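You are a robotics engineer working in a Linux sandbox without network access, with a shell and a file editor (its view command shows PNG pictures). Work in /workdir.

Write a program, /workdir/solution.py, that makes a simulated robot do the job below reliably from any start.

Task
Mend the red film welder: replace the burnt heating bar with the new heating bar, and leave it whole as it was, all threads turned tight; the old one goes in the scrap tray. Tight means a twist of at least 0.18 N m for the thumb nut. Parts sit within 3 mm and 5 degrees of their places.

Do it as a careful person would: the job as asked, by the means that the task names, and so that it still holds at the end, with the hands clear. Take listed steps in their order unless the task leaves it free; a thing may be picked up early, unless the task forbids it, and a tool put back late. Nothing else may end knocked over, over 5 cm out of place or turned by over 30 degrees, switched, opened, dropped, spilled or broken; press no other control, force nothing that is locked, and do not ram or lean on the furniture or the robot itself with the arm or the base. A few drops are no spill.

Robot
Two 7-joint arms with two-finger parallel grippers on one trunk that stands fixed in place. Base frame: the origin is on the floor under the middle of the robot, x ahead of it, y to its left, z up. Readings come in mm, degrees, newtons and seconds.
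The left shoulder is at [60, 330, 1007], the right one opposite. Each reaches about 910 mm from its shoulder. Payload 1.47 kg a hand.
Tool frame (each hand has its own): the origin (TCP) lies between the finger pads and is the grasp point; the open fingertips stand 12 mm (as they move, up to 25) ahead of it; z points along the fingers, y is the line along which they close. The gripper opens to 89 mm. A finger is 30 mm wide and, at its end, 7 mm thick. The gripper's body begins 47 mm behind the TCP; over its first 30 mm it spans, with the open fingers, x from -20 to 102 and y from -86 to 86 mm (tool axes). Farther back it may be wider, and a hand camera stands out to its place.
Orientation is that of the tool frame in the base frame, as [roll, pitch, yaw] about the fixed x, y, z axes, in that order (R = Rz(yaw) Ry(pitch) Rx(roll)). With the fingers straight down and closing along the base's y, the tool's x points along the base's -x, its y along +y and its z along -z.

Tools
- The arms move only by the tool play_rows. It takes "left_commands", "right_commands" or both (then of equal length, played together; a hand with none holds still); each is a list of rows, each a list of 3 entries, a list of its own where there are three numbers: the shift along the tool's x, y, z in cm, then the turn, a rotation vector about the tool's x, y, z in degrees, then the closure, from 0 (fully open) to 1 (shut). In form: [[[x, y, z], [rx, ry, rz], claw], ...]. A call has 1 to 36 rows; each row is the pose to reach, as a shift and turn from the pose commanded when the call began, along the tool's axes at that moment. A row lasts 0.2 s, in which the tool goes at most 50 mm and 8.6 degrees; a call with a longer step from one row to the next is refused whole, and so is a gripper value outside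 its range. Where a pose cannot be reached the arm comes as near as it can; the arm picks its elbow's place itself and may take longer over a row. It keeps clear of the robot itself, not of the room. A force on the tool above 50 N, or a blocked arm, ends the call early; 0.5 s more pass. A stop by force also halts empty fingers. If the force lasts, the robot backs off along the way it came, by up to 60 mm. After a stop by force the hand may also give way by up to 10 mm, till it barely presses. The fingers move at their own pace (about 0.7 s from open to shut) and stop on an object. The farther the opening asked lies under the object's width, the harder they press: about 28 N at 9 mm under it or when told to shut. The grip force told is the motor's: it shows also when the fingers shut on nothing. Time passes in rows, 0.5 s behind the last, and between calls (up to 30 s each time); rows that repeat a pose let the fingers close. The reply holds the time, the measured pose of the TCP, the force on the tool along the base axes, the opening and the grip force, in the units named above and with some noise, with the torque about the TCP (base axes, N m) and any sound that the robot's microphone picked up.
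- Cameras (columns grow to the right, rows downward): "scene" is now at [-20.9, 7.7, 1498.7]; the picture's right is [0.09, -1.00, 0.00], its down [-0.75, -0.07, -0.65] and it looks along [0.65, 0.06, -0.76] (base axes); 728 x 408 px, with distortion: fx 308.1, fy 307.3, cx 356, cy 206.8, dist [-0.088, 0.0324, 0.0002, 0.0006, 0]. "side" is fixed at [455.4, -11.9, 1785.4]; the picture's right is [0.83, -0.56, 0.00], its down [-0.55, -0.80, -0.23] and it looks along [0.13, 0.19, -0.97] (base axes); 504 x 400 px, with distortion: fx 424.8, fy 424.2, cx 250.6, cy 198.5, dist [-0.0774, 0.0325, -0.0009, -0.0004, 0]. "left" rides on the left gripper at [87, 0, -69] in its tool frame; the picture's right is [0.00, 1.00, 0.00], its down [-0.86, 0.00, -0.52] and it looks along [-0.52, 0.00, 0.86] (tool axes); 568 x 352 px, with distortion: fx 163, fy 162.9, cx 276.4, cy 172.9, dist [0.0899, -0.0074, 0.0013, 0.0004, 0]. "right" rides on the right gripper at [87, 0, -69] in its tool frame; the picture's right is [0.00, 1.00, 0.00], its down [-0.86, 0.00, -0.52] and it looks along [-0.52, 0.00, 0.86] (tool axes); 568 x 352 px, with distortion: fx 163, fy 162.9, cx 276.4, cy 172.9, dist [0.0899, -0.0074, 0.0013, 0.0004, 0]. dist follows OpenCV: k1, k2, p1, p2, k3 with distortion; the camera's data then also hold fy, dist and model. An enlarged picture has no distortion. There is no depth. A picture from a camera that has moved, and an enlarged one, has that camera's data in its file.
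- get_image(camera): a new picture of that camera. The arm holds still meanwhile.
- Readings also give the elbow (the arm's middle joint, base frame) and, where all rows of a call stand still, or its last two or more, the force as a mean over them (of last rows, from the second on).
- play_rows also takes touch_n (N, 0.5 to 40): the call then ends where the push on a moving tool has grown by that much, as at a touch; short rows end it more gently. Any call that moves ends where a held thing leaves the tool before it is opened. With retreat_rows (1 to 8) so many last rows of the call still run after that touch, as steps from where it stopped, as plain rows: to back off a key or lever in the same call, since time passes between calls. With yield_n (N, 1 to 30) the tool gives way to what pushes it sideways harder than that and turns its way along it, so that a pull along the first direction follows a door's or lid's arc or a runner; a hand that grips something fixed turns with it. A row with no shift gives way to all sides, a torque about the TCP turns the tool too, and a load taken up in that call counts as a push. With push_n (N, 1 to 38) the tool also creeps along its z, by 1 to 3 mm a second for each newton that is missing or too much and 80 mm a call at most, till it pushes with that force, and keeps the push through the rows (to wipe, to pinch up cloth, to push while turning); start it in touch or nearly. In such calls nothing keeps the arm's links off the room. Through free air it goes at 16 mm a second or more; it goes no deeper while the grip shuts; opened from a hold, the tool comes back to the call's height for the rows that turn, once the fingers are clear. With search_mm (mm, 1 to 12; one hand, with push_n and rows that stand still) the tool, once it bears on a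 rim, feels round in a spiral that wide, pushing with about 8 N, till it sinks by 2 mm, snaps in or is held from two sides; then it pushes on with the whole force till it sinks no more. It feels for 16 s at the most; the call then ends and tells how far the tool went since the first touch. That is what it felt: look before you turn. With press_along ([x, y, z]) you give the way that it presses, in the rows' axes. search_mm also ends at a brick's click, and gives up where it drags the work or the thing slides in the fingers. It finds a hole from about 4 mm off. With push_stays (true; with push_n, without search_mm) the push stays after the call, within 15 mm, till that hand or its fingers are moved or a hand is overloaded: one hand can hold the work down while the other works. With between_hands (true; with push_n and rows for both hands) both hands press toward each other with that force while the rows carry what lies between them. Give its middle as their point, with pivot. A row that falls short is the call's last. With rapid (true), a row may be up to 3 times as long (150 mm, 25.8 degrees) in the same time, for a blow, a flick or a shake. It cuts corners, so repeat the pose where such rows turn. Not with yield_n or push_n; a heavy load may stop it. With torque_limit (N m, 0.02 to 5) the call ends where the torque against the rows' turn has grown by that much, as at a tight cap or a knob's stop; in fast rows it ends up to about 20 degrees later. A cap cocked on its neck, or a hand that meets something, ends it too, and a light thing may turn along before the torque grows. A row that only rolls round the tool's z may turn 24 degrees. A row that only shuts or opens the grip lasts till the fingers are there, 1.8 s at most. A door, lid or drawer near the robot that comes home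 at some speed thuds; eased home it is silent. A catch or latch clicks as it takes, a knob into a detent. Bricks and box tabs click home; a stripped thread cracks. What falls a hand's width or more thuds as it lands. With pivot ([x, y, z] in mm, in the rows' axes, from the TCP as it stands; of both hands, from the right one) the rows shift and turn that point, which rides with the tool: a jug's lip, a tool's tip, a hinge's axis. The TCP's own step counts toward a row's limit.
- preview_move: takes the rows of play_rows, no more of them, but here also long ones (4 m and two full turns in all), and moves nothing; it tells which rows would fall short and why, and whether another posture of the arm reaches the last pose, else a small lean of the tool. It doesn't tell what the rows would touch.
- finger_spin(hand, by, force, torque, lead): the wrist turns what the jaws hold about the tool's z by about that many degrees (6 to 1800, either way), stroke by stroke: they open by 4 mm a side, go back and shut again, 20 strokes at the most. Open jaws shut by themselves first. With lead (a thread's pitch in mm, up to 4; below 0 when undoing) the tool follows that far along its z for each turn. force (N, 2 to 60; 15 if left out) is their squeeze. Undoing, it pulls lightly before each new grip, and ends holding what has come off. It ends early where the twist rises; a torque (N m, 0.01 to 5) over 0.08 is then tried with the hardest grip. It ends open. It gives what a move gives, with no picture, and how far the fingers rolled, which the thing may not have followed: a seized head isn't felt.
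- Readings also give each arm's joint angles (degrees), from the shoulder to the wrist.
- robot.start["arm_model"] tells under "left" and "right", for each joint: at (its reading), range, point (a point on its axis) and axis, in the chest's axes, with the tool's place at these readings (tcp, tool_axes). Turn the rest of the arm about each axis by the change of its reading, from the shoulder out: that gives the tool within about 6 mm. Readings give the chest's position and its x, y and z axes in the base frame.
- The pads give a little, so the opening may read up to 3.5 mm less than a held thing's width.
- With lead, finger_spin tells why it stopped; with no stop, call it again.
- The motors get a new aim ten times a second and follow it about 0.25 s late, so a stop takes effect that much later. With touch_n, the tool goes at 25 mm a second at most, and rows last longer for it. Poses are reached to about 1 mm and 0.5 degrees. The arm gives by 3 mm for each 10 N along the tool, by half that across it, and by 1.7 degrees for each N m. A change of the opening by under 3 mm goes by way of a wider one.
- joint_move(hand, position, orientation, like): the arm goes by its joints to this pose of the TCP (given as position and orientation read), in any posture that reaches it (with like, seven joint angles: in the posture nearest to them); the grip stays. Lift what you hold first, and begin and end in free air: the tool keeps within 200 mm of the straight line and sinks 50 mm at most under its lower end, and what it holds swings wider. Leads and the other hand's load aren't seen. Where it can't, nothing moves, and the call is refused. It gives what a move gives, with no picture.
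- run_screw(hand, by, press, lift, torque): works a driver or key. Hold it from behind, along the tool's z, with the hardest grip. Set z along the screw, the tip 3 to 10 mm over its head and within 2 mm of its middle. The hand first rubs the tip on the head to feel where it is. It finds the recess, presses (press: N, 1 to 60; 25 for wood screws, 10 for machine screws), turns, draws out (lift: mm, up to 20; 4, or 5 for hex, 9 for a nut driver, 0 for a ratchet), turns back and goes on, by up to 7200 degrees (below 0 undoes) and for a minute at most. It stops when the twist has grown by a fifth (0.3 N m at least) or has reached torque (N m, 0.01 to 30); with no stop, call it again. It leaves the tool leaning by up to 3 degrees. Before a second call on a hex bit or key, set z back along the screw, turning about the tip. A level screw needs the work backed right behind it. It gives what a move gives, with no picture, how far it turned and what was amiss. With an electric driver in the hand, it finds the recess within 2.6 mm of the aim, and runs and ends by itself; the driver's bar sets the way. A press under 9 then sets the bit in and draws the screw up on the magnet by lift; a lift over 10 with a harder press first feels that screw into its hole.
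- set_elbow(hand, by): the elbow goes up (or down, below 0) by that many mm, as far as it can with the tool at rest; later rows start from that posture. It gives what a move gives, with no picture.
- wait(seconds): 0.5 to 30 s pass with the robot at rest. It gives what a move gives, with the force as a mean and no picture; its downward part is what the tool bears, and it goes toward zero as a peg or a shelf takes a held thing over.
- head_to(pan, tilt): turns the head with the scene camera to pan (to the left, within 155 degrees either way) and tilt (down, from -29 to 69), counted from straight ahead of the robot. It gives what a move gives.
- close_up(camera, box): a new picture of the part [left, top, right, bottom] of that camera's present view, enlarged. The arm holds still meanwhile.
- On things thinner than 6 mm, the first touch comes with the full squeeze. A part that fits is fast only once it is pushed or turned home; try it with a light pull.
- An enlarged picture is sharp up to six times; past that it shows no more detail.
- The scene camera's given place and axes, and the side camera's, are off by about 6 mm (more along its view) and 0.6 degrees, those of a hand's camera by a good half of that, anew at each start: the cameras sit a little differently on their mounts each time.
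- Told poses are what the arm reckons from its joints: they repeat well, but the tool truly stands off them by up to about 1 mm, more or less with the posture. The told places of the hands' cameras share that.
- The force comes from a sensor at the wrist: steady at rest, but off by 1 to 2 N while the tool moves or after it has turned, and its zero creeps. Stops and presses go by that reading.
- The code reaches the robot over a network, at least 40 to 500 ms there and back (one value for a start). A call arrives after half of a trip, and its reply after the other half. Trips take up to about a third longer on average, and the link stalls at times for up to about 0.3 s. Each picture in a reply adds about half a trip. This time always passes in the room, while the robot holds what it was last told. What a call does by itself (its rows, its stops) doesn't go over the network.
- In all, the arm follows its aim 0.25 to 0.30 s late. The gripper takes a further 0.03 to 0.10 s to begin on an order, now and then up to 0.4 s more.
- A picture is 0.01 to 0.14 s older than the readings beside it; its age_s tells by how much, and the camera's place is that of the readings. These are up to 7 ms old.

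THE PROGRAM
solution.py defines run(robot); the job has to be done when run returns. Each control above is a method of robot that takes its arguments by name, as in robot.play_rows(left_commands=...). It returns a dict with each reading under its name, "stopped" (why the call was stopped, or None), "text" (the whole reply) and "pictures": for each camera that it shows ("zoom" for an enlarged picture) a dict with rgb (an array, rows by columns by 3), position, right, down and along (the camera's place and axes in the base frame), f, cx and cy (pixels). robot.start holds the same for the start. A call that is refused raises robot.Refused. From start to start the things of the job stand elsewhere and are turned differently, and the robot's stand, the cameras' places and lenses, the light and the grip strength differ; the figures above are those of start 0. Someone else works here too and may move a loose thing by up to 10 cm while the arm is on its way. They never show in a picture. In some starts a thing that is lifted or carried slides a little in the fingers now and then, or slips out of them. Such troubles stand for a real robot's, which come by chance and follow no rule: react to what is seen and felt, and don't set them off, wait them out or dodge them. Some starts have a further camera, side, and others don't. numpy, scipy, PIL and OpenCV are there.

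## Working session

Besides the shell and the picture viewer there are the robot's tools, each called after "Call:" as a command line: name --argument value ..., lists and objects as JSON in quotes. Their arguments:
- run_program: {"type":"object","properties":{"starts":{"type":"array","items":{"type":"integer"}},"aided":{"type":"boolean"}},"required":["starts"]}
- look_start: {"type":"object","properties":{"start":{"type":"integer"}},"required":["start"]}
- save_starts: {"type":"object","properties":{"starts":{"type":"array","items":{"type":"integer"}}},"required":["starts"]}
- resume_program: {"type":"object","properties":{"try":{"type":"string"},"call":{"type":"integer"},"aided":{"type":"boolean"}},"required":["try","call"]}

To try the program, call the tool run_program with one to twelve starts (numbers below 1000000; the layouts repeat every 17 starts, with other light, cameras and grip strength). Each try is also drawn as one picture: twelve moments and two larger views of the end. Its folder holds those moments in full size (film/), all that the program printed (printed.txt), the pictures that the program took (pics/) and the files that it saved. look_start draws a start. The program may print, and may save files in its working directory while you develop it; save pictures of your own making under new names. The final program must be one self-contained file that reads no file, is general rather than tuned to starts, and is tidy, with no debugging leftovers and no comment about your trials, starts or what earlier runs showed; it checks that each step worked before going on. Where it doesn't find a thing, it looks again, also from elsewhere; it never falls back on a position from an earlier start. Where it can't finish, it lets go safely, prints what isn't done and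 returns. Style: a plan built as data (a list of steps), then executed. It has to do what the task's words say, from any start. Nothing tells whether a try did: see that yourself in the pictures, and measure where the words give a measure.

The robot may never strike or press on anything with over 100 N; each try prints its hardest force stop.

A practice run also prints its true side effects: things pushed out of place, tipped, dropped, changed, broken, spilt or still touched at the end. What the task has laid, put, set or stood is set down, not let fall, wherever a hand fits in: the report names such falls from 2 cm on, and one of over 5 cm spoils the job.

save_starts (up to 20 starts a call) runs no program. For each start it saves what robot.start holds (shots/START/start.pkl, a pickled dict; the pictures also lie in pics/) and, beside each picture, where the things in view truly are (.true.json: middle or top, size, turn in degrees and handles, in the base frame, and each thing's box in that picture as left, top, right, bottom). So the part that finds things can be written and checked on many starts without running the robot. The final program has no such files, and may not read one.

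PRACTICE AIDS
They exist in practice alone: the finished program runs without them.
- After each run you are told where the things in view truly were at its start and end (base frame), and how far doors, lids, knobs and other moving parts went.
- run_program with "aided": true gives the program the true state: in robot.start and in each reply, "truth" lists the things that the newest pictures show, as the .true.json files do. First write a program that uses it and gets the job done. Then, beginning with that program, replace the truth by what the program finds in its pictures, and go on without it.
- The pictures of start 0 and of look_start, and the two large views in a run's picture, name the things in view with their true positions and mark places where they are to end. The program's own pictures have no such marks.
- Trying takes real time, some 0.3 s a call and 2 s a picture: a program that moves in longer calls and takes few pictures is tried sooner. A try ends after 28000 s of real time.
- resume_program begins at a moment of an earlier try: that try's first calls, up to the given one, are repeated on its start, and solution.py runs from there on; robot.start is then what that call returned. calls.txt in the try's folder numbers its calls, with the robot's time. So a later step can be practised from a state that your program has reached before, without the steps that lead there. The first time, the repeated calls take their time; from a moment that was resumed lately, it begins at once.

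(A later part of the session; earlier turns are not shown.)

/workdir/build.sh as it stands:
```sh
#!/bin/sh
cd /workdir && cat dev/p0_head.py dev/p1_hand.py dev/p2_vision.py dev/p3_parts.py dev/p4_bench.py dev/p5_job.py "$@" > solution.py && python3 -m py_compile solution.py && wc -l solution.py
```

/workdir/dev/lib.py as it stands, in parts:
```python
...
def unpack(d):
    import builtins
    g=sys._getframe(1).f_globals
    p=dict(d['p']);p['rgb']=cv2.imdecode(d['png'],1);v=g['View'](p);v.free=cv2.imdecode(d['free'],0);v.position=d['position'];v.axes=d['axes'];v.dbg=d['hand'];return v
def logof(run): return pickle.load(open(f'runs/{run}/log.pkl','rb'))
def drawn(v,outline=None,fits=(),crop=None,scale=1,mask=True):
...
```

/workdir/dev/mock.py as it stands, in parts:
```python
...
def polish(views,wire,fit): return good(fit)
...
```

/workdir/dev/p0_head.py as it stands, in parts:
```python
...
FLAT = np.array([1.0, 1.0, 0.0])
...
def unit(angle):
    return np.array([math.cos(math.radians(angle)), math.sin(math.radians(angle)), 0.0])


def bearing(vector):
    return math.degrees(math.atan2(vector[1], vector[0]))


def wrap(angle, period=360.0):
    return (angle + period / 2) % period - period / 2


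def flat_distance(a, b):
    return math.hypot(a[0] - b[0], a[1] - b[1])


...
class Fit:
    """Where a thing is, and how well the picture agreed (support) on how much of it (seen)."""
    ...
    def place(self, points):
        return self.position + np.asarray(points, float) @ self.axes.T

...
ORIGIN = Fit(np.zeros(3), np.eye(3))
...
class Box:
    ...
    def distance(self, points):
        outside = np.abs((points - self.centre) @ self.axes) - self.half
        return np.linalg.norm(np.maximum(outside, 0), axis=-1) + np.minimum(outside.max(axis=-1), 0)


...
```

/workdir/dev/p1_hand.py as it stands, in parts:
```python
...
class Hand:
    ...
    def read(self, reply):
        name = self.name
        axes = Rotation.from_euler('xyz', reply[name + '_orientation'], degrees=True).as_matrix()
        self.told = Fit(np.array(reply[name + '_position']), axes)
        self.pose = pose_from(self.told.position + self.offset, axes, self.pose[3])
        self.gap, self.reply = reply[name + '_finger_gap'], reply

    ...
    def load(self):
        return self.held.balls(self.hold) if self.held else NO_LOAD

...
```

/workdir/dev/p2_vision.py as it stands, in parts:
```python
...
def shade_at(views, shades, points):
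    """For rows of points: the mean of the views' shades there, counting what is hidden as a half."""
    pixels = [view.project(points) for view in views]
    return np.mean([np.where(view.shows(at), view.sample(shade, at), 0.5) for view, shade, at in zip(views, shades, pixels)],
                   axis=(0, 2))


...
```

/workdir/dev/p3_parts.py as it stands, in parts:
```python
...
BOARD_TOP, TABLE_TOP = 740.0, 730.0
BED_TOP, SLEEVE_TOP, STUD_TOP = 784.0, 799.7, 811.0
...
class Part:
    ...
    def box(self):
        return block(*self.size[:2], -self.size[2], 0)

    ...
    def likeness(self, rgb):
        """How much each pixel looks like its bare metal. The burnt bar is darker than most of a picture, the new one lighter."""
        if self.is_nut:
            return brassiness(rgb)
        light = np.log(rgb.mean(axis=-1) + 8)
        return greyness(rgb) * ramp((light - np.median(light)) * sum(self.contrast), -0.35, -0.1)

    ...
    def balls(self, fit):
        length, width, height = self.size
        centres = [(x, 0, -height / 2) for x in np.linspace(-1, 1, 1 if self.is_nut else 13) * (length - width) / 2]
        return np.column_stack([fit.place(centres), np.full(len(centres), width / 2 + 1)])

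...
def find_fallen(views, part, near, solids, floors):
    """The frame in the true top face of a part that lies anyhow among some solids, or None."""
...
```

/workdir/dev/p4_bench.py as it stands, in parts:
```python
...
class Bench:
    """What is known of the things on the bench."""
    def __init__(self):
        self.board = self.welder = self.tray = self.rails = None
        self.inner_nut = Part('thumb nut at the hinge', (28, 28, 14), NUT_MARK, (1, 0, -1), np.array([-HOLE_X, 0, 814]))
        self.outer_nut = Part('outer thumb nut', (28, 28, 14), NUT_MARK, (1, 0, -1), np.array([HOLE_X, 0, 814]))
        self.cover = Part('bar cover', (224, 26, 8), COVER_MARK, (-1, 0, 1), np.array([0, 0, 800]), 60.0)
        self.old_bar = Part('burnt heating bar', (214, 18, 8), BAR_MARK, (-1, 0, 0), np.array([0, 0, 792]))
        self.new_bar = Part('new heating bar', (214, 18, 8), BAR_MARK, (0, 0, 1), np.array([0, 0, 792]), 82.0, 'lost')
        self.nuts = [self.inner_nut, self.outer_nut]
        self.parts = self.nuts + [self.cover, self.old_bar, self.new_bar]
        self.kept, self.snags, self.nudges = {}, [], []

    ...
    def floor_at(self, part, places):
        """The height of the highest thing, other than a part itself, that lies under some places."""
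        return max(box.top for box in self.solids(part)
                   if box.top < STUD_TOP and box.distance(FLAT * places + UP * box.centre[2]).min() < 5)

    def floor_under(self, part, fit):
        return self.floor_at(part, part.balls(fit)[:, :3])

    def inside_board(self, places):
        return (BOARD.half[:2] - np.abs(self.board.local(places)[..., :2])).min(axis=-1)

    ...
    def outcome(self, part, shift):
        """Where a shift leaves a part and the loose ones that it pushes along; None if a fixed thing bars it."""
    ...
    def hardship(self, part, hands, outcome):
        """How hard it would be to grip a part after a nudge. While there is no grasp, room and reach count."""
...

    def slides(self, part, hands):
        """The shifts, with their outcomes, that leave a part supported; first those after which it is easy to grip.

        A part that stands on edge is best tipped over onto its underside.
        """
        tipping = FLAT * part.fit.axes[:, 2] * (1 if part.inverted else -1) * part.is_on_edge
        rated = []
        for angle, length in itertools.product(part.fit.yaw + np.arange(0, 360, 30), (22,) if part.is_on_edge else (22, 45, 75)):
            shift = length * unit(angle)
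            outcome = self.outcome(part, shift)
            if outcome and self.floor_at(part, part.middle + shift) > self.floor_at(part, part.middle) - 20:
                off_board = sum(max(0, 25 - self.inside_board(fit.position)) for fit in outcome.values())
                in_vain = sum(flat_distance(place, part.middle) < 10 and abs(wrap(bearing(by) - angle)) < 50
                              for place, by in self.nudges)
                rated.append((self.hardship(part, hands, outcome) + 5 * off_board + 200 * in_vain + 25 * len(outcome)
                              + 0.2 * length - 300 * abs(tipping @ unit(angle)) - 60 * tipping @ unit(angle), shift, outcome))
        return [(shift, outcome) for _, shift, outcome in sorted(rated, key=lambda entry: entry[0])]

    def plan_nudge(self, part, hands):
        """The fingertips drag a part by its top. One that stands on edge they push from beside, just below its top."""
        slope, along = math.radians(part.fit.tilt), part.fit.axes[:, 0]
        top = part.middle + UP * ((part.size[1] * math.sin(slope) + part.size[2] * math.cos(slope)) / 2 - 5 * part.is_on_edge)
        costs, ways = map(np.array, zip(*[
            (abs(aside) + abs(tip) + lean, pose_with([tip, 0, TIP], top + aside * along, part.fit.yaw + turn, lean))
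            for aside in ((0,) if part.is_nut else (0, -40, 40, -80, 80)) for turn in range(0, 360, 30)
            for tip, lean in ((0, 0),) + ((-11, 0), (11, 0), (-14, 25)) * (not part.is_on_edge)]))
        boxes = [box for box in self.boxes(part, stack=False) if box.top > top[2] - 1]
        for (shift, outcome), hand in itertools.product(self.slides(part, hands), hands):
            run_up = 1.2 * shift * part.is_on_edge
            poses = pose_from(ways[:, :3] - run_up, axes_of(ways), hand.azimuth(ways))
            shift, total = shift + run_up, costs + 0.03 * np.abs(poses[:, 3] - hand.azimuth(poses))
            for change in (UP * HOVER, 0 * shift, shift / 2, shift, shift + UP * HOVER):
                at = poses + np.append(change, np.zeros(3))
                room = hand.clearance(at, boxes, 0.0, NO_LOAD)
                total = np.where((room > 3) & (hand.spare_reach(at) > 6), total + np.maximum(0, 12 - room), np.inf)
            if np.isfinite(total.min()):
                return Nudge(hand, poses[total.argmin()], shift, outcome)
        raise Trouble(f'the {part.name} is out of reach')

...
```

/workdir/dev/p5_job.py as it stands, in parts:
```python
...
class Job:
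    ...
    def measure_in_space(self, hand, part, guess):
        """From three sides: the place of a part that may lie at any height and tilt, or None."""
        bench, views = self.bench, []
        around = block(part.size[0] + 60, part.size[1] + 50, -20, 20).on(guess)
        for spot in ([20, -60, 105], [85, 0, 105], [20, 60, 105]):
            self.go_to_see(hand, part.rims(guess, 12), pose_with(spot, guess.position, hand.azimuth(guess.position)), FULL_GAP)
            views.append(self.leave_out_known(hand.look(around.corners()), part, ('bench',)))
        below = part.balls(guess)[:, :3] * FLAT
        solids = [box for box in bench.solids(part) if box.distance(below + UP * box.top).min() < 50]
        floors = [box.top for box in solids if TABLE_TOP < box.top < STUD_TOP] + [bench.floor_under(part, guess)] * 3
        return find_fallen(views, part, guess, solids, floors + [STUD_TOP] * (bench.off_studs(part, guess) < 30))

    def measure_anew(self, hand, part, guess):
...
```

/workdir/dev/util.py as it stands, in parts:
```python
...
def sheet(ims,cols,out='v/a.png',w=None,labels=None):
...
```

```bash
cd /workdir && grep -n "FOUND\|search_pose\|> refind\|plan_nudge\|> measure_anew\|! " runs/029_start55/trace.txt | awk '$2>1000' | sed 's/  */ /g; s/burnt heating bar/burnt/g; s/ t0.0 s0.00\/0.00//g; s/Fit//g' | cut -c1-150 | head -70
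```

```text
668: 1001.9 #69 search_pose ([625.01 -86.68 745.06] y-67.0 t3.9 s0.65/0.62) cpu 6.5
673: 1001.9 < plan_nudge [burnt, [left, right]] -> Nudge(left [ 615. -91. 771. -157. -0. -0.] by [ 3. 22. 0.] moves ['burnt']) cpu 1.7
678: 1020.0 > measure_anew [left, burnt, ([627.68 -64.84 745.06] y-67.0 t3.9 s0.00/0.00)]
683: 1026.5 #70 search_pose ([628.56 -69.11 745.19] y-69.4 t5.9 s0.59/0.62) cpu 7.1
688: 1026.5 < plan_nudge [burnt, [left, right]] -> Nudge(left [ 618. -73. 771. -159. -0. -0.] by [-21. -8. 0.] moves ['burnt']) cpu 4.1
693: 1049.9 > measure_anew [left, burnt, ([607.97 -76.85 745.19] y-69.4 t5.9 s0.00/0.00)]
698: 1055.2 #71 search_pose ([611.22 -76.54 744.93] y-68.1 t2.1 s0.66/0.62) cpu 8.0
701: 1055.2 ! fetch the burnt could not be picked up
702: 1055.2 ! scrap the burnt could not be picked up
713: 1068.5 < plan_nudge [burnt, [left, right]] -> Nudge(left [ 611. -77. 770. -158. -0. 0.] by [ 17. -14. 0.] moves ['burnt']) cpu 2.9
718: 1083.0 > measure_anew [left, burnt, ([628.53 -90.12 744.93] y-68.1 t2.1 s0.00/0.00)]
723: 1088.5 #73 search_pose ([623.6 -86.77 745.05] y-68.3 t5.1 s0.56/0.62) cpu 10.5
728: 1088.5 < plan_nudge [burnt, [left, right]] -> Nudge(left [ 609. -50. 770. -158. -0. -0.] by [-11. -74. 0.] moves ['burnt']) cpu 6.0
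733: 1117.3 > measure_anew [left, burnt, ([ 612.72 -160.97 745.05] y-68.3 t5.1 s0.00/0.00)]
738: 1122.8 #74 search_pose ([ 614.25 -159.82 744.89] y-68.0 t2.3 s0.62/0.75) cpu 9.5
743: 1122.8 < plan_nudge [burnt, [left, right]] -> Nudge(left [ 616. -161. 774. -38. 25. 0.] by [-28. -35. 0.] moves ['burnt']) cpu 3.8
748: 1145.2 > measure_anew [left, burnt, ([ 586.58 -195.31 744.89] y-68.0 t2.3 s0.00/0.00)]
753: 1150.0 #75 search_pose ([ 588.74 -192.23 740.24] y-72.1 t14.7 s0.58/0.62) cpu 11.4
759: 1150.0 > measure_anew [left, burnt, ([ 588.74 -192.23 740.24] y-72.1 t14.7 s0.00/0.00)]
764: 1171.3 #76 search_pose ([ 588.75 -192.51 740.56] y-72.1 t14.0 s0.63/0.62) cpu 13.2
772: 1171.3 > measure_anew [left, burnt, ([ 588.75 -192.51 740.56] y-72.1 t14.0 s0.00/0.00)]
777: 1194.4 #77 search_pose none s0.00/ cpu 9.3
779: 1194.4 > refind [burnt]
785: 1209.0 > measure_anew [right, burnt, ([ 511.94 -347.84 797.97] y128.7)]
790: 1230.4 #81 search_pose none s0.00/ cpu 6.9
792: 1230.4 > measure_anew [right, burnt, ([ 453.05 -236.11 750.22] y-125.7)]
797: 1242.3 #82 search_pose none s0.00/ cpu 6.3
799: 1242.3 > measure_anew [right, burnt, ([ 595.75 -361.85 772.75] y-104.1)]
804: 1254.3 #83 search_pose none s0.00/ cpu 6.4
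806: 1254.3 > measure_anew [right, burnt, ([ 588.75 -192.51 748. ] y-72.1)]
811: 1265.2 #84 search_pose none s0.00/ cpu 7.5
817: 1274.5 > measure_anew [right, burnt, ([ 711.98 -157.23 799.26] y102.8)]
822: 1289.7 #88 search_pose none s0.00/ cpu 6.5
824: 1289.7 > measure_anew [right, burnt, ([ 730.42 -347.73 773.95] y93.3)]
829: 1302.5 #89 search_pose none s0.00/ cpu 9.2
831: 1302.5 > measure_anew [right, burnt, ([ 760.83 -347.76 749.82] y146.2)]
836: 1316.9 #90 search_pose none s0.00/ cpu 10.7
842: 1330.2 > measure_anew [right, burnt, ([ 762.36 -379.05 749.41] y-112.7)]
847: 1349.1 #94 search_pose none s0.00/ cpu 8.8
849: 1349.1 > measure_anew [right, burnt, ([ 695.85 -534.38 797.95] y-121.4)]
854: 1363.1 #95 search_pose none s0.00/ cpu 7.5
856: 1363.1 > measure_anew [right, burnt, ([ 670.63 -393.37 774.22] y136.4)]
861: 1375.5 #96 search_pose none s0.00/ cpu 6.6
868: 1390.1 > measure_anew [left, burnt, ([724.64 170.54 772.72] y91.3)]
873: 1412.2 #100 search_pose none s0.00/ cpu 8.5
875: 1412.2 > measure_anew [right, burnt, ([603.58 -21.12 772.97] y-116.1)]
882: 1435.4 #101 search_pose none s0.00/ cpu 8.1
884: 1435.4 > measure_anew [right, burnt, ([611.86 -76.27 798.16] y-136.1)]
889: 1448.8 #102 search_pose none s0.00/ cpu 6.3
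896: 1460.6 > measure_anew [left, burnt, ([723.33 199.33 774.22] y91.2)]
901: 1478.1 #106 search_pose none s0.00/ cpu 8.7
903: 1478.1 > measure_anew [left, burnt, ([723.5 185.29 773.93] y91.4)]
908: 1493.3 #107 search_pose none s0.00/ cpu 5.0
910: 1493.3 > measure_anew [left, burnt, ([650.78 144.9 772.73] y123.1)]
915: 1503.1 #108 search_pose none s0.00/ cpu 5.2
917: 1503.1 ! refind the burnt is not to be seen
918: 1503.1 FOUND burnt lost [ 589.7 -192.4 736.7] y-72 t14 askew true None
919: 1503.1 ! locate_part the burnt is not to be seen
920: 1503.1 ! pick the burnt is not to be seen
921: 1503.1 ! fetch the burnt is not to be seen
922: 1503.1 ! scrap the burnt is not to be seen
926: 1503.1 > refind [burnt]
932: 1513.0 > measure_anew [right, burnt, ([ 536.18 -233.89 749.42] y150.6)]
937: 1526.3 #112 search_pose none s0.00/ cpu 4.9
939: 1526.3 > measure_anew [right, burnt, ([ 472.07 -238.12 797.17] y-126.4)]
944: 1536.5 #113 search_pose none s0.00/ cpu 5.5
946: 1536.5 > measure_anew [right, burnt, ([562.25 -5.67 798.93] y89.9)]
951: 1547.3 #114 search_pose none s0.00/ cpu 5.5
957: 1555.7 > measure_anew [right, burnt, ([ 708.22 -308.3 798.29] y-163.8)]
962: 1569.6 #118 search_pose none s0.00/ cpu 5.6
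```

```bash
cd /workdir && cat dev/lib.py | cut -c1-220; cat dev/t_space.py | cut -c1-220
```

```text
import sys;sys.path.insert(0,'.')
from dev.util import *
import json,time
def load(*parts):
    g=sys._getframe(1).f_globals
    for p in parts: exec(compile(open(f'dev/{p}.py').read(),f'dev/{p}.py','exec'),g)
def truth_of(s):
    T={}
    for f in glob.glob(f'shots/{s%17}/pics/*.true.json')+glob.glob(f'shots/{s%17+17}/pics/*.true.json'):
        for t in json.load(open(f))['things']:
            if 'centre' in t: T[t['name']]=t
    return T
def unpack(d):
    import builtins
    g=sys._getframe(1).f_globals
    p=dict(d['p']);p['rgb']=cv2.imdecode(d['png'],1);v=g['View'](p);v.free=cv2.imdecode(d['free'],0);v.position=d['position'];v.axes=d['axes'];v.dbg=d['hand'];return v
def logof(run): return pickle.load(open(f'runs/{run}/log.pkl','rb'))
def drawn(v,outline=None,fits=(),crop=None,scale=1,mask=True):
    im=v.rgb.copy()
    if mask: im[v.free==0]=im[v.free==0]*0.6+np.array([0,0,60])
    im=cv2.resize(im,None,fx=scale,fy=scale,interpolation=cv2.INTER_CUBIC)
    for f,c in zip(fits,[(0,255,0),(255,0,255),(0,255,255),(255,255,0)]*3):
        for p in (v.project(f.place(outline.points))+0.5)*scale-0.5:
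            if abs(p).max()<5000: cv2.circle(im,(int(round(p[0])),int(round(p[1]))),1,c,-1)
    if crop:
        c=((v.project(fits[0].position)+0.5)*scale).astype(int);r=int(crop*v.scale_at(fits[0].position)*scale)
        im=np.pad(im,((2*r,2*r),(2*r,2*r),(0,0)))[max(0,c[1]+r):c[1]+3*r,max(0,c[0]+r):c[0]+3*r]
    return im
def job_at(run,step):
    """needs load(... 'p5_job')"""
    g=sys._getframe(1).f_globals
    S=pickle.load(open(f'runs/{run}/states.pkl','rb'))[step]
    Fit,Job,Hand=g['Fit'],g['Job'],g['Hand']
    job=Job.__new__(Job);job.bench=g['Bench']();job.hands=[Hand.__new__(Hand) for _ in range(2)]
    names={p.name:p for p in job.bench.parts};names.update(left=job.hands[0],right=job.hands[1])
    def dec(x):
        if isinstance(x,list): return [dec(y) for y in x]
        if isinstance(x,tuple) and x and isinstance(x[0],str) and len(x[0])==1: return Fit(x[1],x[2]) if x[0]=='F' else names[x[1]] if x[0]=='N' else {dec(k):dec(v) for k,v in x[1]}
        return x
    for o,s in zip([job,job.bench]+job.hands+job.bench.parts,S['objects']): vars(o).update(dec(s))
    for h in job.hands: h.lens['rgb']=np.zeros((352,568,3),np.uint8)
    return job
def topmap(b,marks=()):
    im=np.full((520,1100,3),255,np.uint8);c=b.board
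    px=lambda p:(c.local(p)[...,:2]*[1,-1]+[550,260]).astype(np.int32)
    for box in b.boxes()[1:]: cv2.polylines(im,[cv2.convexHull(px(box.corners()))],True,(0,0,0) if box.top<850 else (255,0,0),1)
    for m in marks: cv2.arrowedLine(im,tuple(map(int,px(m[0]))),tuple(map(int,px(m[1]))),(0,0,255),2)
    return im
from dev.lib import *; load('p0_head','p2_vision','p1_hand','p3_parts','p4_bench')
import multiprocessing as mp
D=pickle.load(open('/tmp/ds.pkl','rb')); B=Bench(); P={p.name:p for p in B.parts}
E=[];seen=[]
for e in D:
    key=(e['id'].split('#')[0],e['S']['part']); near=e['S']['near'][1]; nut='nut' in key[1]
    if any(k==key and np.hypot(*(near-n)[:2])<14 for k,n in seen): continue
    seen.append((key,near)); e['near']=e['d']<(22 if nut else 45)
    if e['near'] or len(seen)%int(sys.argv[1])==0: E.append(e)
def work(e):
    cv2.setNumThreads(1)
    part=P[e['S']['part']]; views=[unpack(v) for v in e['views']]; solids=[Box(*b) for b in e['S']['solids']]; guess=Fit(*e['S']['near'][1:3])
    solids=[box for box in solids if box.distance(part.balls(guess)[:, :3] * FLAT + UP * box.top).min() < 50]
    t=time.time(); f=find_fallen(views,part,guess,solids,e['S']['floors']); t=time.time()-t
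    err=f and e['T'] and f.place(part.box.centre)-e['T']['centre']
    ok=f is not None and err is not None and np.abs(err).max()<3.5 and (abs(f.tilt-e['T']['tilt'])<6 or 'burnt' in part.name)
    if not ok and (f or e['near']): print(e['id'],part.name[:6],'d%.0f'%e['d'],'true tilt',e['T'] and e['T']['tilt'],f and (err,round(f.tilt),round(f.support,2)),flush=True)
    return ok,bool(f),t
if __name__=='__main__':
    print(len(E))
    with mp.Pool(2) as p: R=p.map(work,E,1)
    print('right',sum(r[0] for r in R),'found',sum(r[1] for r in R),'time',np.mean([r[2] for r in R]))
```

```bash
cd /workdir && ./py <<'E'
from dev.lib import *
load('p0_head','p2_vision','p1_hand','p3_parts','p4_bench','p5_job')
L=logof('029_start55'); part=Bench().old_bar
T=L[76][3]; T=Fit(T[1],T[2]); ims=[]
for k in (76,77,84):
    views=[unpack(v) for v in L[k][2][0]]; S=L[k][2][1]
    f=polish(views,part.wire,T); shades=[part.likeness(v.rgb).astype(np.float32) for v in views]
    spots=np.array([(x,y,0) for x in (-101,101) for y in (-4,0,4)])+part.box.centre
    solids=[Box(*b) for b in S['solids']]
    print(k,f.position.round(1),round(f.tilt),round(f.support,2),round(f.seen,2),'shade',shade_at(views,shades,f.place(spots)[None]),'room',min(b.distance(f.place(part.balls(ORIGIN)[::3,:3])).min() for b in solids),S['floors'])
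    ims+=[drawn(v,part.wire,[f]) for v in views]
sheet(ims,3,w=520)
E
```

```text
76 [ 588.6 -192.   740.4] 13 0.61 0.62 shade [0.85] room -0.3276090744980138 [np.float64(740.0), np.float64(750.0), np.float64(758.0), np.float64(740.0), np.float64(740.0), np.float64(740.0)]
77 [ 588.7 -191.5  740.8] 15 0.66 0.62 shade [0.83] room -0.3722488208068171 [np.float64(740.0), np.float64(750.0), np.float64(758.0), np.float64(740.0), np.float64(740.0), np.float64(740.0)]
84 [ 588.1 -190.8  740.9] 13 0.63 0.62 shade [0.6] room -0.7926708889610836 [np.float64(740.0), np.float64(750.0), np.float64(758.0), np.float64(740.0), np.float64(740.0), np.float64(740.0)]
```

View /workdir/v/a.png

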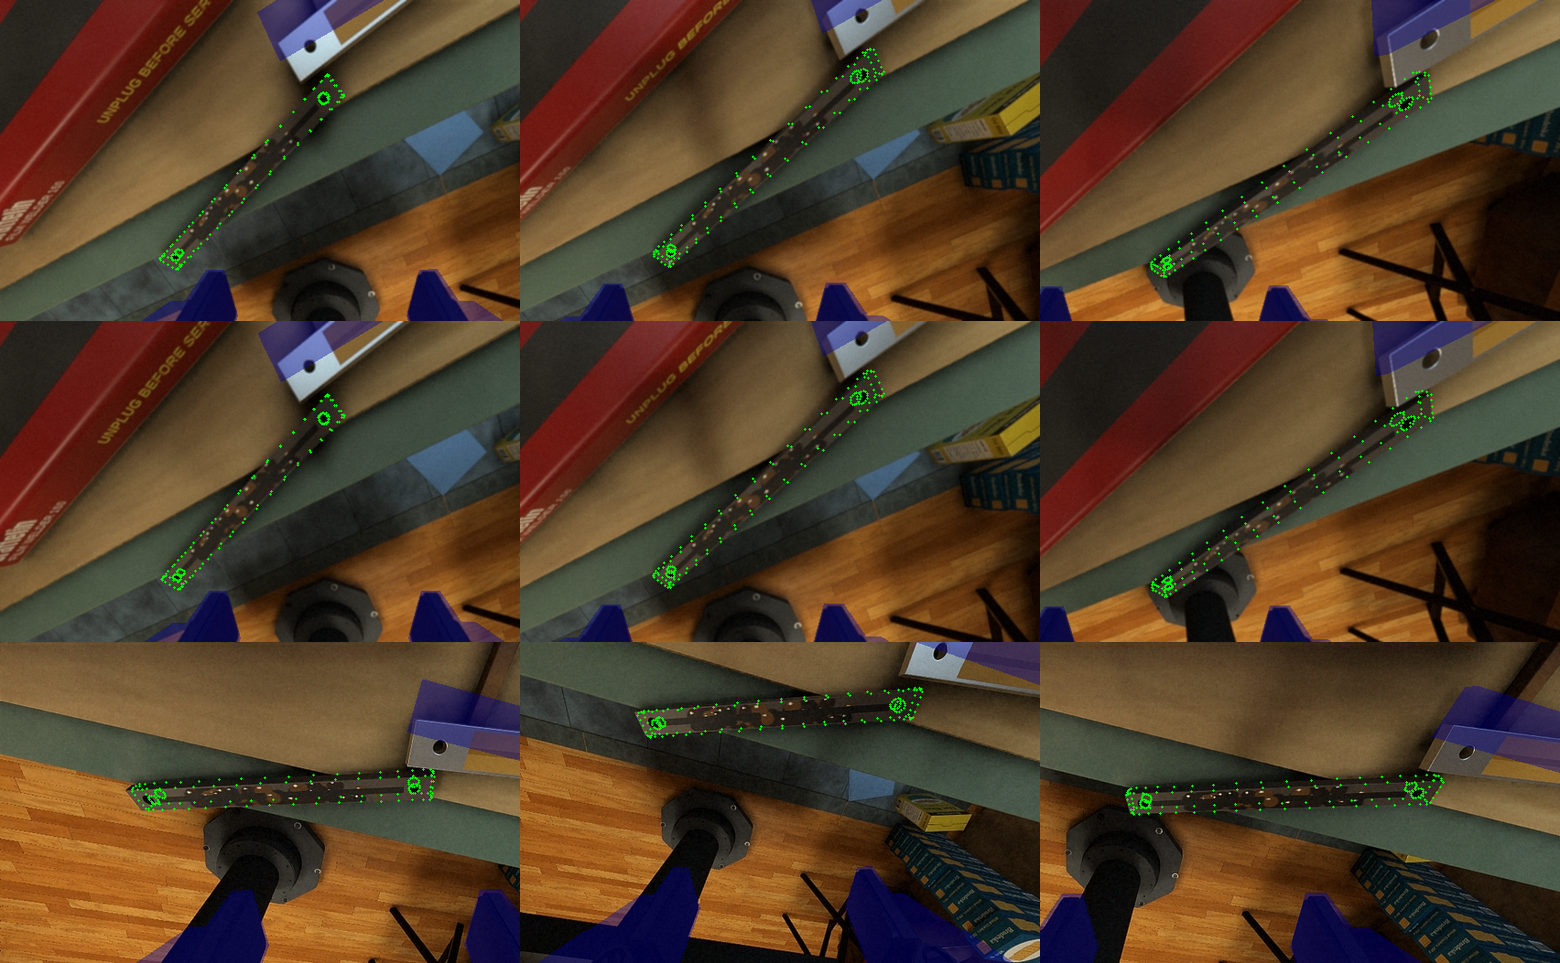

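```bash
cd /workdir && ./py <<'E'
from dev.ed import *
sub(J,"""        floors = [box.top for box in solids if TABLE_TOP < box.top < STUD_TOP] + [bench.floor_under(part, guess)] * 3
""","""        floors = [box.top for box in solids if TABLE_TOP < box.top < STUD_TOP] + [bench.floor_under(part, guess)] * 3
        floors += [TABLE_TOP] * 2 * int(bench.inside_board(below).min() < 20)
""")
sub(B,"""            if outcome and self.floor_at(part, part.middle + shift) > self.floor_at(part, part.middle) - 20:
                off_board = sum(max(0, 25 - self.inside_board(fit.position)) for fit in outcome.values())
                in_vain = sum(flat_distance(place, part.middle) < 10 and abs(wrap(bearing(by) - angle)) < 50
                              for place, by in self.nudges)
                rated.append((self.hardship(part, hands, outcome) + 5 * off_board + 200 * in_vain + 25 * len(outcome)
                              + 0.2 * length - 300 * abs(tipping @ unit(angle)) - 60 * tipping @ unit(angle), shift, outcome))
""","""            if not outcome or self.floor_at(part, part.middle + shift) < self.floor_at(part, part.middle) - 20:
                continue
            if any(self.inside_board(fit.position) < min(25, self.inside_board(mover.middle) - 3) for mover, fit in outcome.items()):
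                continue
            in_vain = sum(flat_distance(place, part.middle) < 10 and abs(wrap(bearing(by) - angle)) < 50
                          for place, by in self.nudges)
            rated.append((self.hardship(part, hands, outcome) + 200 * in_vain + 25 * len(outcome) + 0.2 * length
                          - 300 * abs(tipping @ unit(angle)) - 60 * tipping @ unit(angle), shift, outcome))
""")
sub(B,'that leave a part supported; first','that keep a part on the board; first')
E
ls -la /tmp/ds.pkl; cat dev/t_nudge.py | cut -c1-200 | head -40; cat dev/h_drops.py; cat dev/ds.py | cut -c1-200
```

```text
-rw-r--r-- 1 agent agent 309275018 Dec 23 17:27 /tmp/ds.pkl
from dev.lib import *
load('p0_head','p2_vision','p1_hand','p3_parts','p4_bench','p5_job')
ims=[]
def case(run,step,name,pos,yaw,roll=0,inv=False,rails=True,extra=None):
    j=job_at(run,step);b=j.bench;b.snags=[];p=getattr(b,name)
    L=logof(run);e=[e for e in L if e[0]=='find_rails'][0];r=find_rails(unpack(e[2][0]),Fit(e[2][1][1],e[2][1][2]))
    b.rails=Fit(r.position+b.rails.position-e[3][1],r.axes)
    if pos is not None:
        f=level(pos,yaw,pos[2]).moved([0,0,0,roll,0,0]).moved([0,0,p.size[2]/2,0,0,0]);p.inverted=inv;b.put(p,f)
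    if extra: extra(b)
    marks=[];im=topmap(b)
    for k in range(4):
        g=b.grasps(p,j.hands,p.fit)
        if g: print(run,name,'grasp',round(g[0].cost),g[0].hand.name);break
        t=time.time()
        try: n=b.plan_nudge(p,j.hands)
        except Trouble as e: print(run,e);break
        print(run,name,n.hand.name,n.shift.round(),[q.name for q in n.outcome],'%.0fs'%(time.time()-t))
        marks.append((n.pose[:3],n.pose[:3]+n.shift))
        for q,f in n.outcome.items(): b.put(q,f)
    ims.append(np.minimum(topmap(b,marks),im//3+170))
case('028_start43',7,'cover',None,0)
case('028_start47',8,'inner_nut',(599,373,751),51,inv=True)
case('028_start49',5,'old_bar',(645,195,744),100)
case('028_start37',6,'new_bar',(550,-159,749),-89,90)
case('028_start37',6,'new_bar',(501,-160,734),-89,0,True)
case('028_start38',3,'inner_nut',(711,-390,747),0)
sheet(ims,2,w=750)
DROP.update(p=0.55, rows=(8, 19), most=1)
Job.screw_on = lambda self, nut: self.fit_on_studs(nut)
import pickle, glob, numpy as np
def dataset(prefixes=('021',)):
    out=[]
    for pre in prefixes:
        for f in sorted(glob.glob(f'runs/{pre}_*/log.pkl')):
            run=f.split('/')[1]
            for k,(n,t,a,r) in enumerate(pickle.load(open(f,'rb'))):
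                if n=='search_pose' and a[1]:
                    S=a[1]; T=S['truth']; near=S['near'][1]
                    d=np.hypot(*(np.array(T['centre'])-near)[:2]) if T else 999
                    out.append(dict(id=f"{run.replace('_start','s')}#{k}",views=a[0],S=S,T=T,d=d,fit=r))
    return out
```

```bash
cd /workdir && export OMP_NUM_THREADS=1 && python3 -m dev.t_nudge 2>&1 | cut -c1-150
```

```text
028_start43 cover right [  9. -44.   0.] ['outer thumb nut', 'bar cover'] 2s
028_start43 cover grasp 42 right
028_start47 inner_nut left [  8. -21.   0.] ['thumb nut at the hinge'] 2s
028_start47 inner_nut left [-17.  14.   0.] ['thumb nut at the hinge', 'burnt heating bar'] 2s
028_start47 inner_nut grasp 76 left
028_start49 old_bar left [-26. -70.   0.] ['thumb nut at the hinge', 'burnt heating bar'] 1s
028_start49 old_bar grasp 33 left
028_start37 new_bar left [48.  1.  0.] ['new heating bar'] 0s
028_start37 new_bar grasp 11 left
028_start37 new_bar left [  0. -22.   0.] ['new heating bar'] 1s
028_start37 new_bar left [  0. -22.   0.] ['new heating bar'] 1s
028_start37 new_bar left [  0. -22.   0.] ['new heating bar'] 1s
028_start37 new_bar left [  1. -75.   0.] ['new heating bar'] 1s
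028_start38 inner_nut right [-65.  37.   0.] ['thumb nut at the hinge'] 3s
028_start38 inner_nut grasp 2 right
```

```bash
cd /workdir && export OMP_NUM_THREADS=1 && ./py <<'E'
from dev.lib import *
load('p0_head','p2_vision','p1_hand','p3_parts','p4_bench','p5_job')
L=logof('029_start55'); part=Bench().old_bar
for k in (75,76,77,84):
    views=[unpack(v) for v in L[k][2][0]]; S=L[k][2][1]
    solids=[Box(*b) for b in S['solids']]
    for shrink in (0,6):
        so=[Box(b.centre,b.axes,b.half-[shrink,shrink,0]) if abs(b.top-740)<0.1 else b for b in solids]
        f=find_fallen(views,part,Fit(*S['near'][1:3]),so,S['floors']+[730,730])
        print(k,shrink,f and (f.position.round(1),round(f.tilt),round(f.support,2)))
E
```

```text
75 0 (array([ 588.6, -192.1,  740.1]), 14, 0.58)
75 6 (array([ 588.8, -192.3,  740.3]), 14, 0.59)
76 0 (array([ 588.6, -192.1,  740.2]), 14, 0.65)
76 6 (array([ 588.6, -192.3,  740.2]), 14, 0.64)
77 0 (array([ 588.7, -191.4,  741. ]), 14, 0.64)
77 6 (array([ 588.6, -191.4,  741. ]), 14, 0.64)
84 0 None
84 6 None
```

```bash
cd /workdir && export OMP_NUM_THREADS=1 && ./py <<'E'
from dev.ed import *
cut(B,"            if any(self.inside_board(fit.position) < min(25,","        return [(shift, outcome) for _, shift","""            before, after = (self.inside_board(np.array(places)) for places in zip(*[(mover.middle, fit.position)
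                                                                                   for mover, fit in outcome.items()]))
            in_vain = sum(flat_distance(place, part.middle) < 10 and abs(wrap(bearing(by) - angle)) < 50
                          for place, by in self.nudges)
            if np.all(after > np.where(before > 0, np.minimum(before - 3, 15), before - 25)):
                rated.append((self.hardship(part, hands, outcome) + 5 * np.maximum(0, 25 - after).sum() + 200 * in_vain
                              + 25 * len(outcome) + 0.2 * length - 300 * abs(tipping @ unit(angle)) - 60 * tipping @ unit(angle),
                              shift, outcome))
""")
s=open(B).read()
a=s.index("    def slides(self, part, hands):"); b=s.index("    def plan_nudge(")
s=s[:a]+'''    def stays_on_board(self, part, fit):
        """Whether a slide keeps a part off the board's edge; one that lies beside the board may go a little farther out."""
        before, after = self.inside_board(part.middle), self.inside_board(fit.position)
        return after > (min(before - 3, 15) if before > 0 else before - 25)

    def slides(self, part, hands):
        """The shifts, with their outcomes, that leave a part supported; first those after which it is easy to grip.

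        A part that stands on edge is best tipped over onto its underside.
        """
        tipping = FLAT * part.fit.axes[:, 2] * (1 if part.inverted else -1) * part.is_on_edge
        lengths, rated = (22,) if part.is_on_edge else (22, 45, 75), []
        for angle, length in itertools.product(part.fit.yaw + np.arange(0, 360, 30), lengths):
            shift, tips = length * unit(angle), tipping @ unit(angle)
            outcome = self.outcome(part, shift)
            if (outcome and all(self.stays_on_board(*move) for move in outcome.items())
                    and self.floor_at(part, part.middle + shift) > self.floor_at(part, part.middle) - 20):
                off_board = sum(max(0, 25 - self.inside_board(fit.position)) for fit in outcome.values())
                in_vain = sum(flat_distance(place, part.middle) < 10 and abs(wrap(bearing(by) - angle)) < 50
                              for place, by in self.nudges)
                cost = 5 * off_board + 200 * in_vain + 25 * len(outcome) + 0.2 * length - 300 * abs(tips) - 60 * tips
                rated.append((cost + self.hardship(part, hands, outcome), shift, outcome))
        return [(shift, outcome) for _, shift, outcome in sorted(rated, key=lambda entry: entry[0])]

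'''+s[b:]
open(B,'w').write(s)
E
python3 -m dev.t_nudge 2>&1 | cut -c1-150 | grep start37; cat dev/p[0-5]*.py | awk 'length>120' | wc -l; cat dev/p[0-5]*.py | awk 'length>130' | wc -l
```

```text
028_start37 new_bar left [48.  1.  0.] ['new heating bar'] 1s
028_start37 new_bar grasp 11 left
028_start37 new_bar left [-19.  11.   0.] ['new heating bar'] 1s
028_start37 new_bar grasp 41 left
45
2
```

```bash
cd /workdir && ./build.sh && python3 - <<'E'
import ast,re,collections
src=open('solution.py').read(); t=ast.parse(src)
words=collections.Counter(re.findall(r'[A-Za-z_]\w*',src))
for n in ast.walk(t):
    names=[]
    if isinstance(n,(ast.FunctionDef,ast.ClassDef)): names=[n.name]
    for x in names:
        if words[x]<2: print('unused def',x)
for n in t.body:
    if isinstance(n,ast.Assign):
        for x in ast.walk(n.targets[0]):
            if isinstance(x,ast.Name) and words[x.id]<2: print('unused const',x.id)
for f in ast.walk(t):
    if isinstance(f,ast.FunctionDef):
        loads={x.id for x in ast.walk(f) if isinstance(x,ast.Name) and isinstance(x.ctx,ast.Load)}
        stores={x.id for x in ast.walk(f) if isinstance(x,ast.Name) and isinstance(x.ctx,ast.Store)}|{a.arg for a in f.args.args}
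        u=stores-loads-{'_','self'}
        if u: print(f.name,u)
E
grep -n '.\{121,\}' dev/p[0-5]*.py | sed 's/^dev.//'
```

```text
2461 solution.py
unused def __add__
shown {'eye'}
edges {'eye'}
p1_hand.py:74:        positions = np.array([fit.position for fit in fits]) - (axes @ np.array([hold.position for hold in holds])[..., None])[..., 0]
p1_hand.py:254:            return spare.min() >= min(4, spare[0] - 1, spare[-1] - 1) and clear.min() >= min(22, clear[0] - 2, clear[-1] - 2)
p2_vision.py:15:        pieces.append([(x, s * (y + out), tip + z) for x in (-16, 16) for out, z in ((0, 0.5), (8, 0.5), (9, -20), (0, -42))])
p2_vision.py:16:        pieces.append([(x, s * (y + out), tip + z) for x in (-14, 14) for out, z in ((4, -16), (16, -16), (28, -36), (4, -45))])
p2_vision.py:203:        return np.append(np.ones(3), [57.3 / np.linalg.norm(np.cross(self.points, axis), axis=1).max() for axis in np.eye(3)])
p2_vision.py:220:        edge = Outline(corner + np.outer(shares, side), np.tile(side / np.linalg.norm(side), (count, 1)), np.ones(count))
p2_vision.py:247:        found.append(Fit(chart.place([column, row]), chart.axes @ yaw_matrix(best_angle[row, column]), best[row, column]))
p2_vision.py:346:    fit.support = float(np.average([single.support for single in singles], weights=[single.seen + 1e-6 for single in singles]))
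p2_vision.py:410:        edges = (ring(self.radius - 1, 20) + rim.on(level((0, 0), 0, -1.2)).only(rim.points @ toward < 0.1 + 3 * (slope < 0.5))
p2_vision.py:418:        return edges + self.outline.only(~np.any([stud] + [box.distance(rays) < 0.8 for box in self.covers], axis=(0, 1)))
p2_vision.py:491:    return np.mean([np.where(view.shows(at), view.sample(shade, at), 0.5) for view, shade, at in zip(views, shades, pixels)],
p2_vision.py:500:    inner, outer = (tuple(2 * round(side / chart.grain / 2) + 1 for side in np.add(size, more)) for more in (0, 2 * margin))
p2_vision.py:527:                cv2.fillConvexPoly(image, cv2.convexHull(np.round(pixels * 16).astype(np.int32)), 255 * weight, cv2.LINE_AA, 4)
p2_vision.py:538:    fit.seen = float(view.shows(view.project(np.vstack([box.on(fit).corners(0.7) for box, weight in shape if weight == 1]))).mean())
p3_parts.py:111:        """How much each pixel looks like its bare metal. The burnt bar is darker than most of a picture, the new one lighter."""
p3_parts.py:126:        """Where the part lies in the tool's frame when the fingertips reach so deep; as a rule nearly to its underside."""
p3_parts.py:133:        """The ways to hold the part when it lies at the fit, as (cost, hold). The hand may roll where there is room below."""
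p3_parts.py:142:                for turn, along, lean, roll in itertools.product((0, 180), (0, -20, 20, -40, 40, -70, 70), leans, rolls)]
p3_parts.py:158:        return np.choose(random.integers(len(choices), size=count), [random.uniform(*choice, count) for choice in choices])
p3_parts.py:165:        turns = [random.normal(0, 3, count), either((0, 0), (-22, 22)), either((0, 0), (0, 0), (0, 0), (90, 90), (-50, 50))]
p3_parts.py:167:    positions = near.place(part.box.centre) + (random.uniform(-1, 1, (count, 3)) * [*shifts, 0]) @ yaw_matrix(near.yaw).T
p3_parts.py:192:    fits = search_poses(views, wire, positions[best], axes[best], lambda at, axes: likely(at, axes) * (1 - doubt(axes) / 2))
p3_parts.py:223:    shape = [(WELDER_BASE, 1), (WELDER_STACK, 0), (WELDER_ARM, 1 if yaw is None else 0.1), (ARM_PAD, 0), (ARM_HANDLE, 0)]
p3_parts.py:236:    """The rails show by the dark lines beside them. A bar that lies square across them hides one end but marks their middle."""
p3_parts.py:244:    dark = np.array([chart.mean(groove, (np.abs(np.abs(across) - 55) < 5) & (np.abs(along - step) < 2)) for step in steps])
p3_parts.py:270:        holes = np.mean([chart.mean(spots, apart < 3) - chart.mean(spots, np.abs(apart - 6.5) < 1.5) for apart in aparts])
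p4_bench.py:127:        boxes = [TABLE, SLAB.on(self.board)] + [box.on(self.welder) for box in [WELDER_BASE, WELDER_HINGE] + WELDER_LEVER]
p4_bench.py:129:        return boxes + [part.box.on(part.fit) for part in self.parts if part not in without and part.lies in ('bench', 'welder')]
p4_bench.py:145:        floors = np.round([fit.position[2] for fit in fits] + np.sum([fit.axes[2] for fit in fits] * under_tips, axis=1))
p4_bench.py:149:            room[these] = np.min([hand.clearance(at[these], boxes, gap, NO_LOAD) for at in (poses, above, high)], axis=0)
p4_bench.py:168:            strains = np.min([self.strain(hand, part, holds, [Fit(source.position, source.axes @ turn)], part.size[1] + 12)[1]
p4_bench.py:239:        spots = self.free_options(part, hands, 30) + [spot for hand in hands for spot in self.free_options(part, [hand], 3)]
p4_bench.py:306:        room = min((box.distance(balls[:, :3]) - balls[:, 3]).min() for box in self.boxes(part) if box.top > part.bottom + 2)
p4_bench.py:313:        """Whether a slide keeps a part off the board's edge; one that lies beside the board may go a little farther out."""
p4_bench.py:339:        top = part.middle + UP * ((part.size[1] * math.sin(slope) + part.size[2] * math.cos(slope)) / 2 - 5 * part.is_on_edge)
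p4_bench.py:372:            costs = self.choose(giver, part, give, [(part.fit, 0.0)])[0] + 0.3 * to_take[:, 2] + 0.2 * np.abs(to_take[:, 3])
p4_bench.py:383:        """A pose near the wished one from which the hand's camera sees the points; off the lever, with a load over the board."""
p4_bench.py:385:        changes = np.array(list(itertools.product(shifts, shifts, (0, 25, 60, 110), (0, -20, 20, -45, 45), (0, 15))), float)
p4_bench.py:396:                return poses[batch[np.argmin(costs[batch] + 4 * np.maximum(0, 30 - hand.clearance(poses[batch], lever, gap)))]]
p5_job.py:226:            self.go_to_see(hand, part.rims(guess, 12), pose_with(spot, guess.position, hand.azimuth(guess.position)), FULL_GAP)
p5_job.py:344:                self.bench.snags += [block(20, 4, TIP, TIP + 15, y=side * (gap / 2 + 4)).on(hand.frame) for side in (-1, 1)]
p5_job.py:396:                                                   [(Fit(fit.position + UP * rise, fit.axes), cost) for fit, cost in options])
p5_job.py:514:        """Lower the held part over the studs to the pose; where it catches, feel for the holes. Tells whether it is on."""
p5_job.py:531:        """Turn the held nut about its stud, following the thread. Returns the angle turned and whether a twist ended it."""
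p5_job.py:644:        bench.put(bar, level(bar.fit.position, bench.welder.yaw + wrap(bar.fit.yaw - bench.welder.yaw, 180), bar.fit.position[2]))
```

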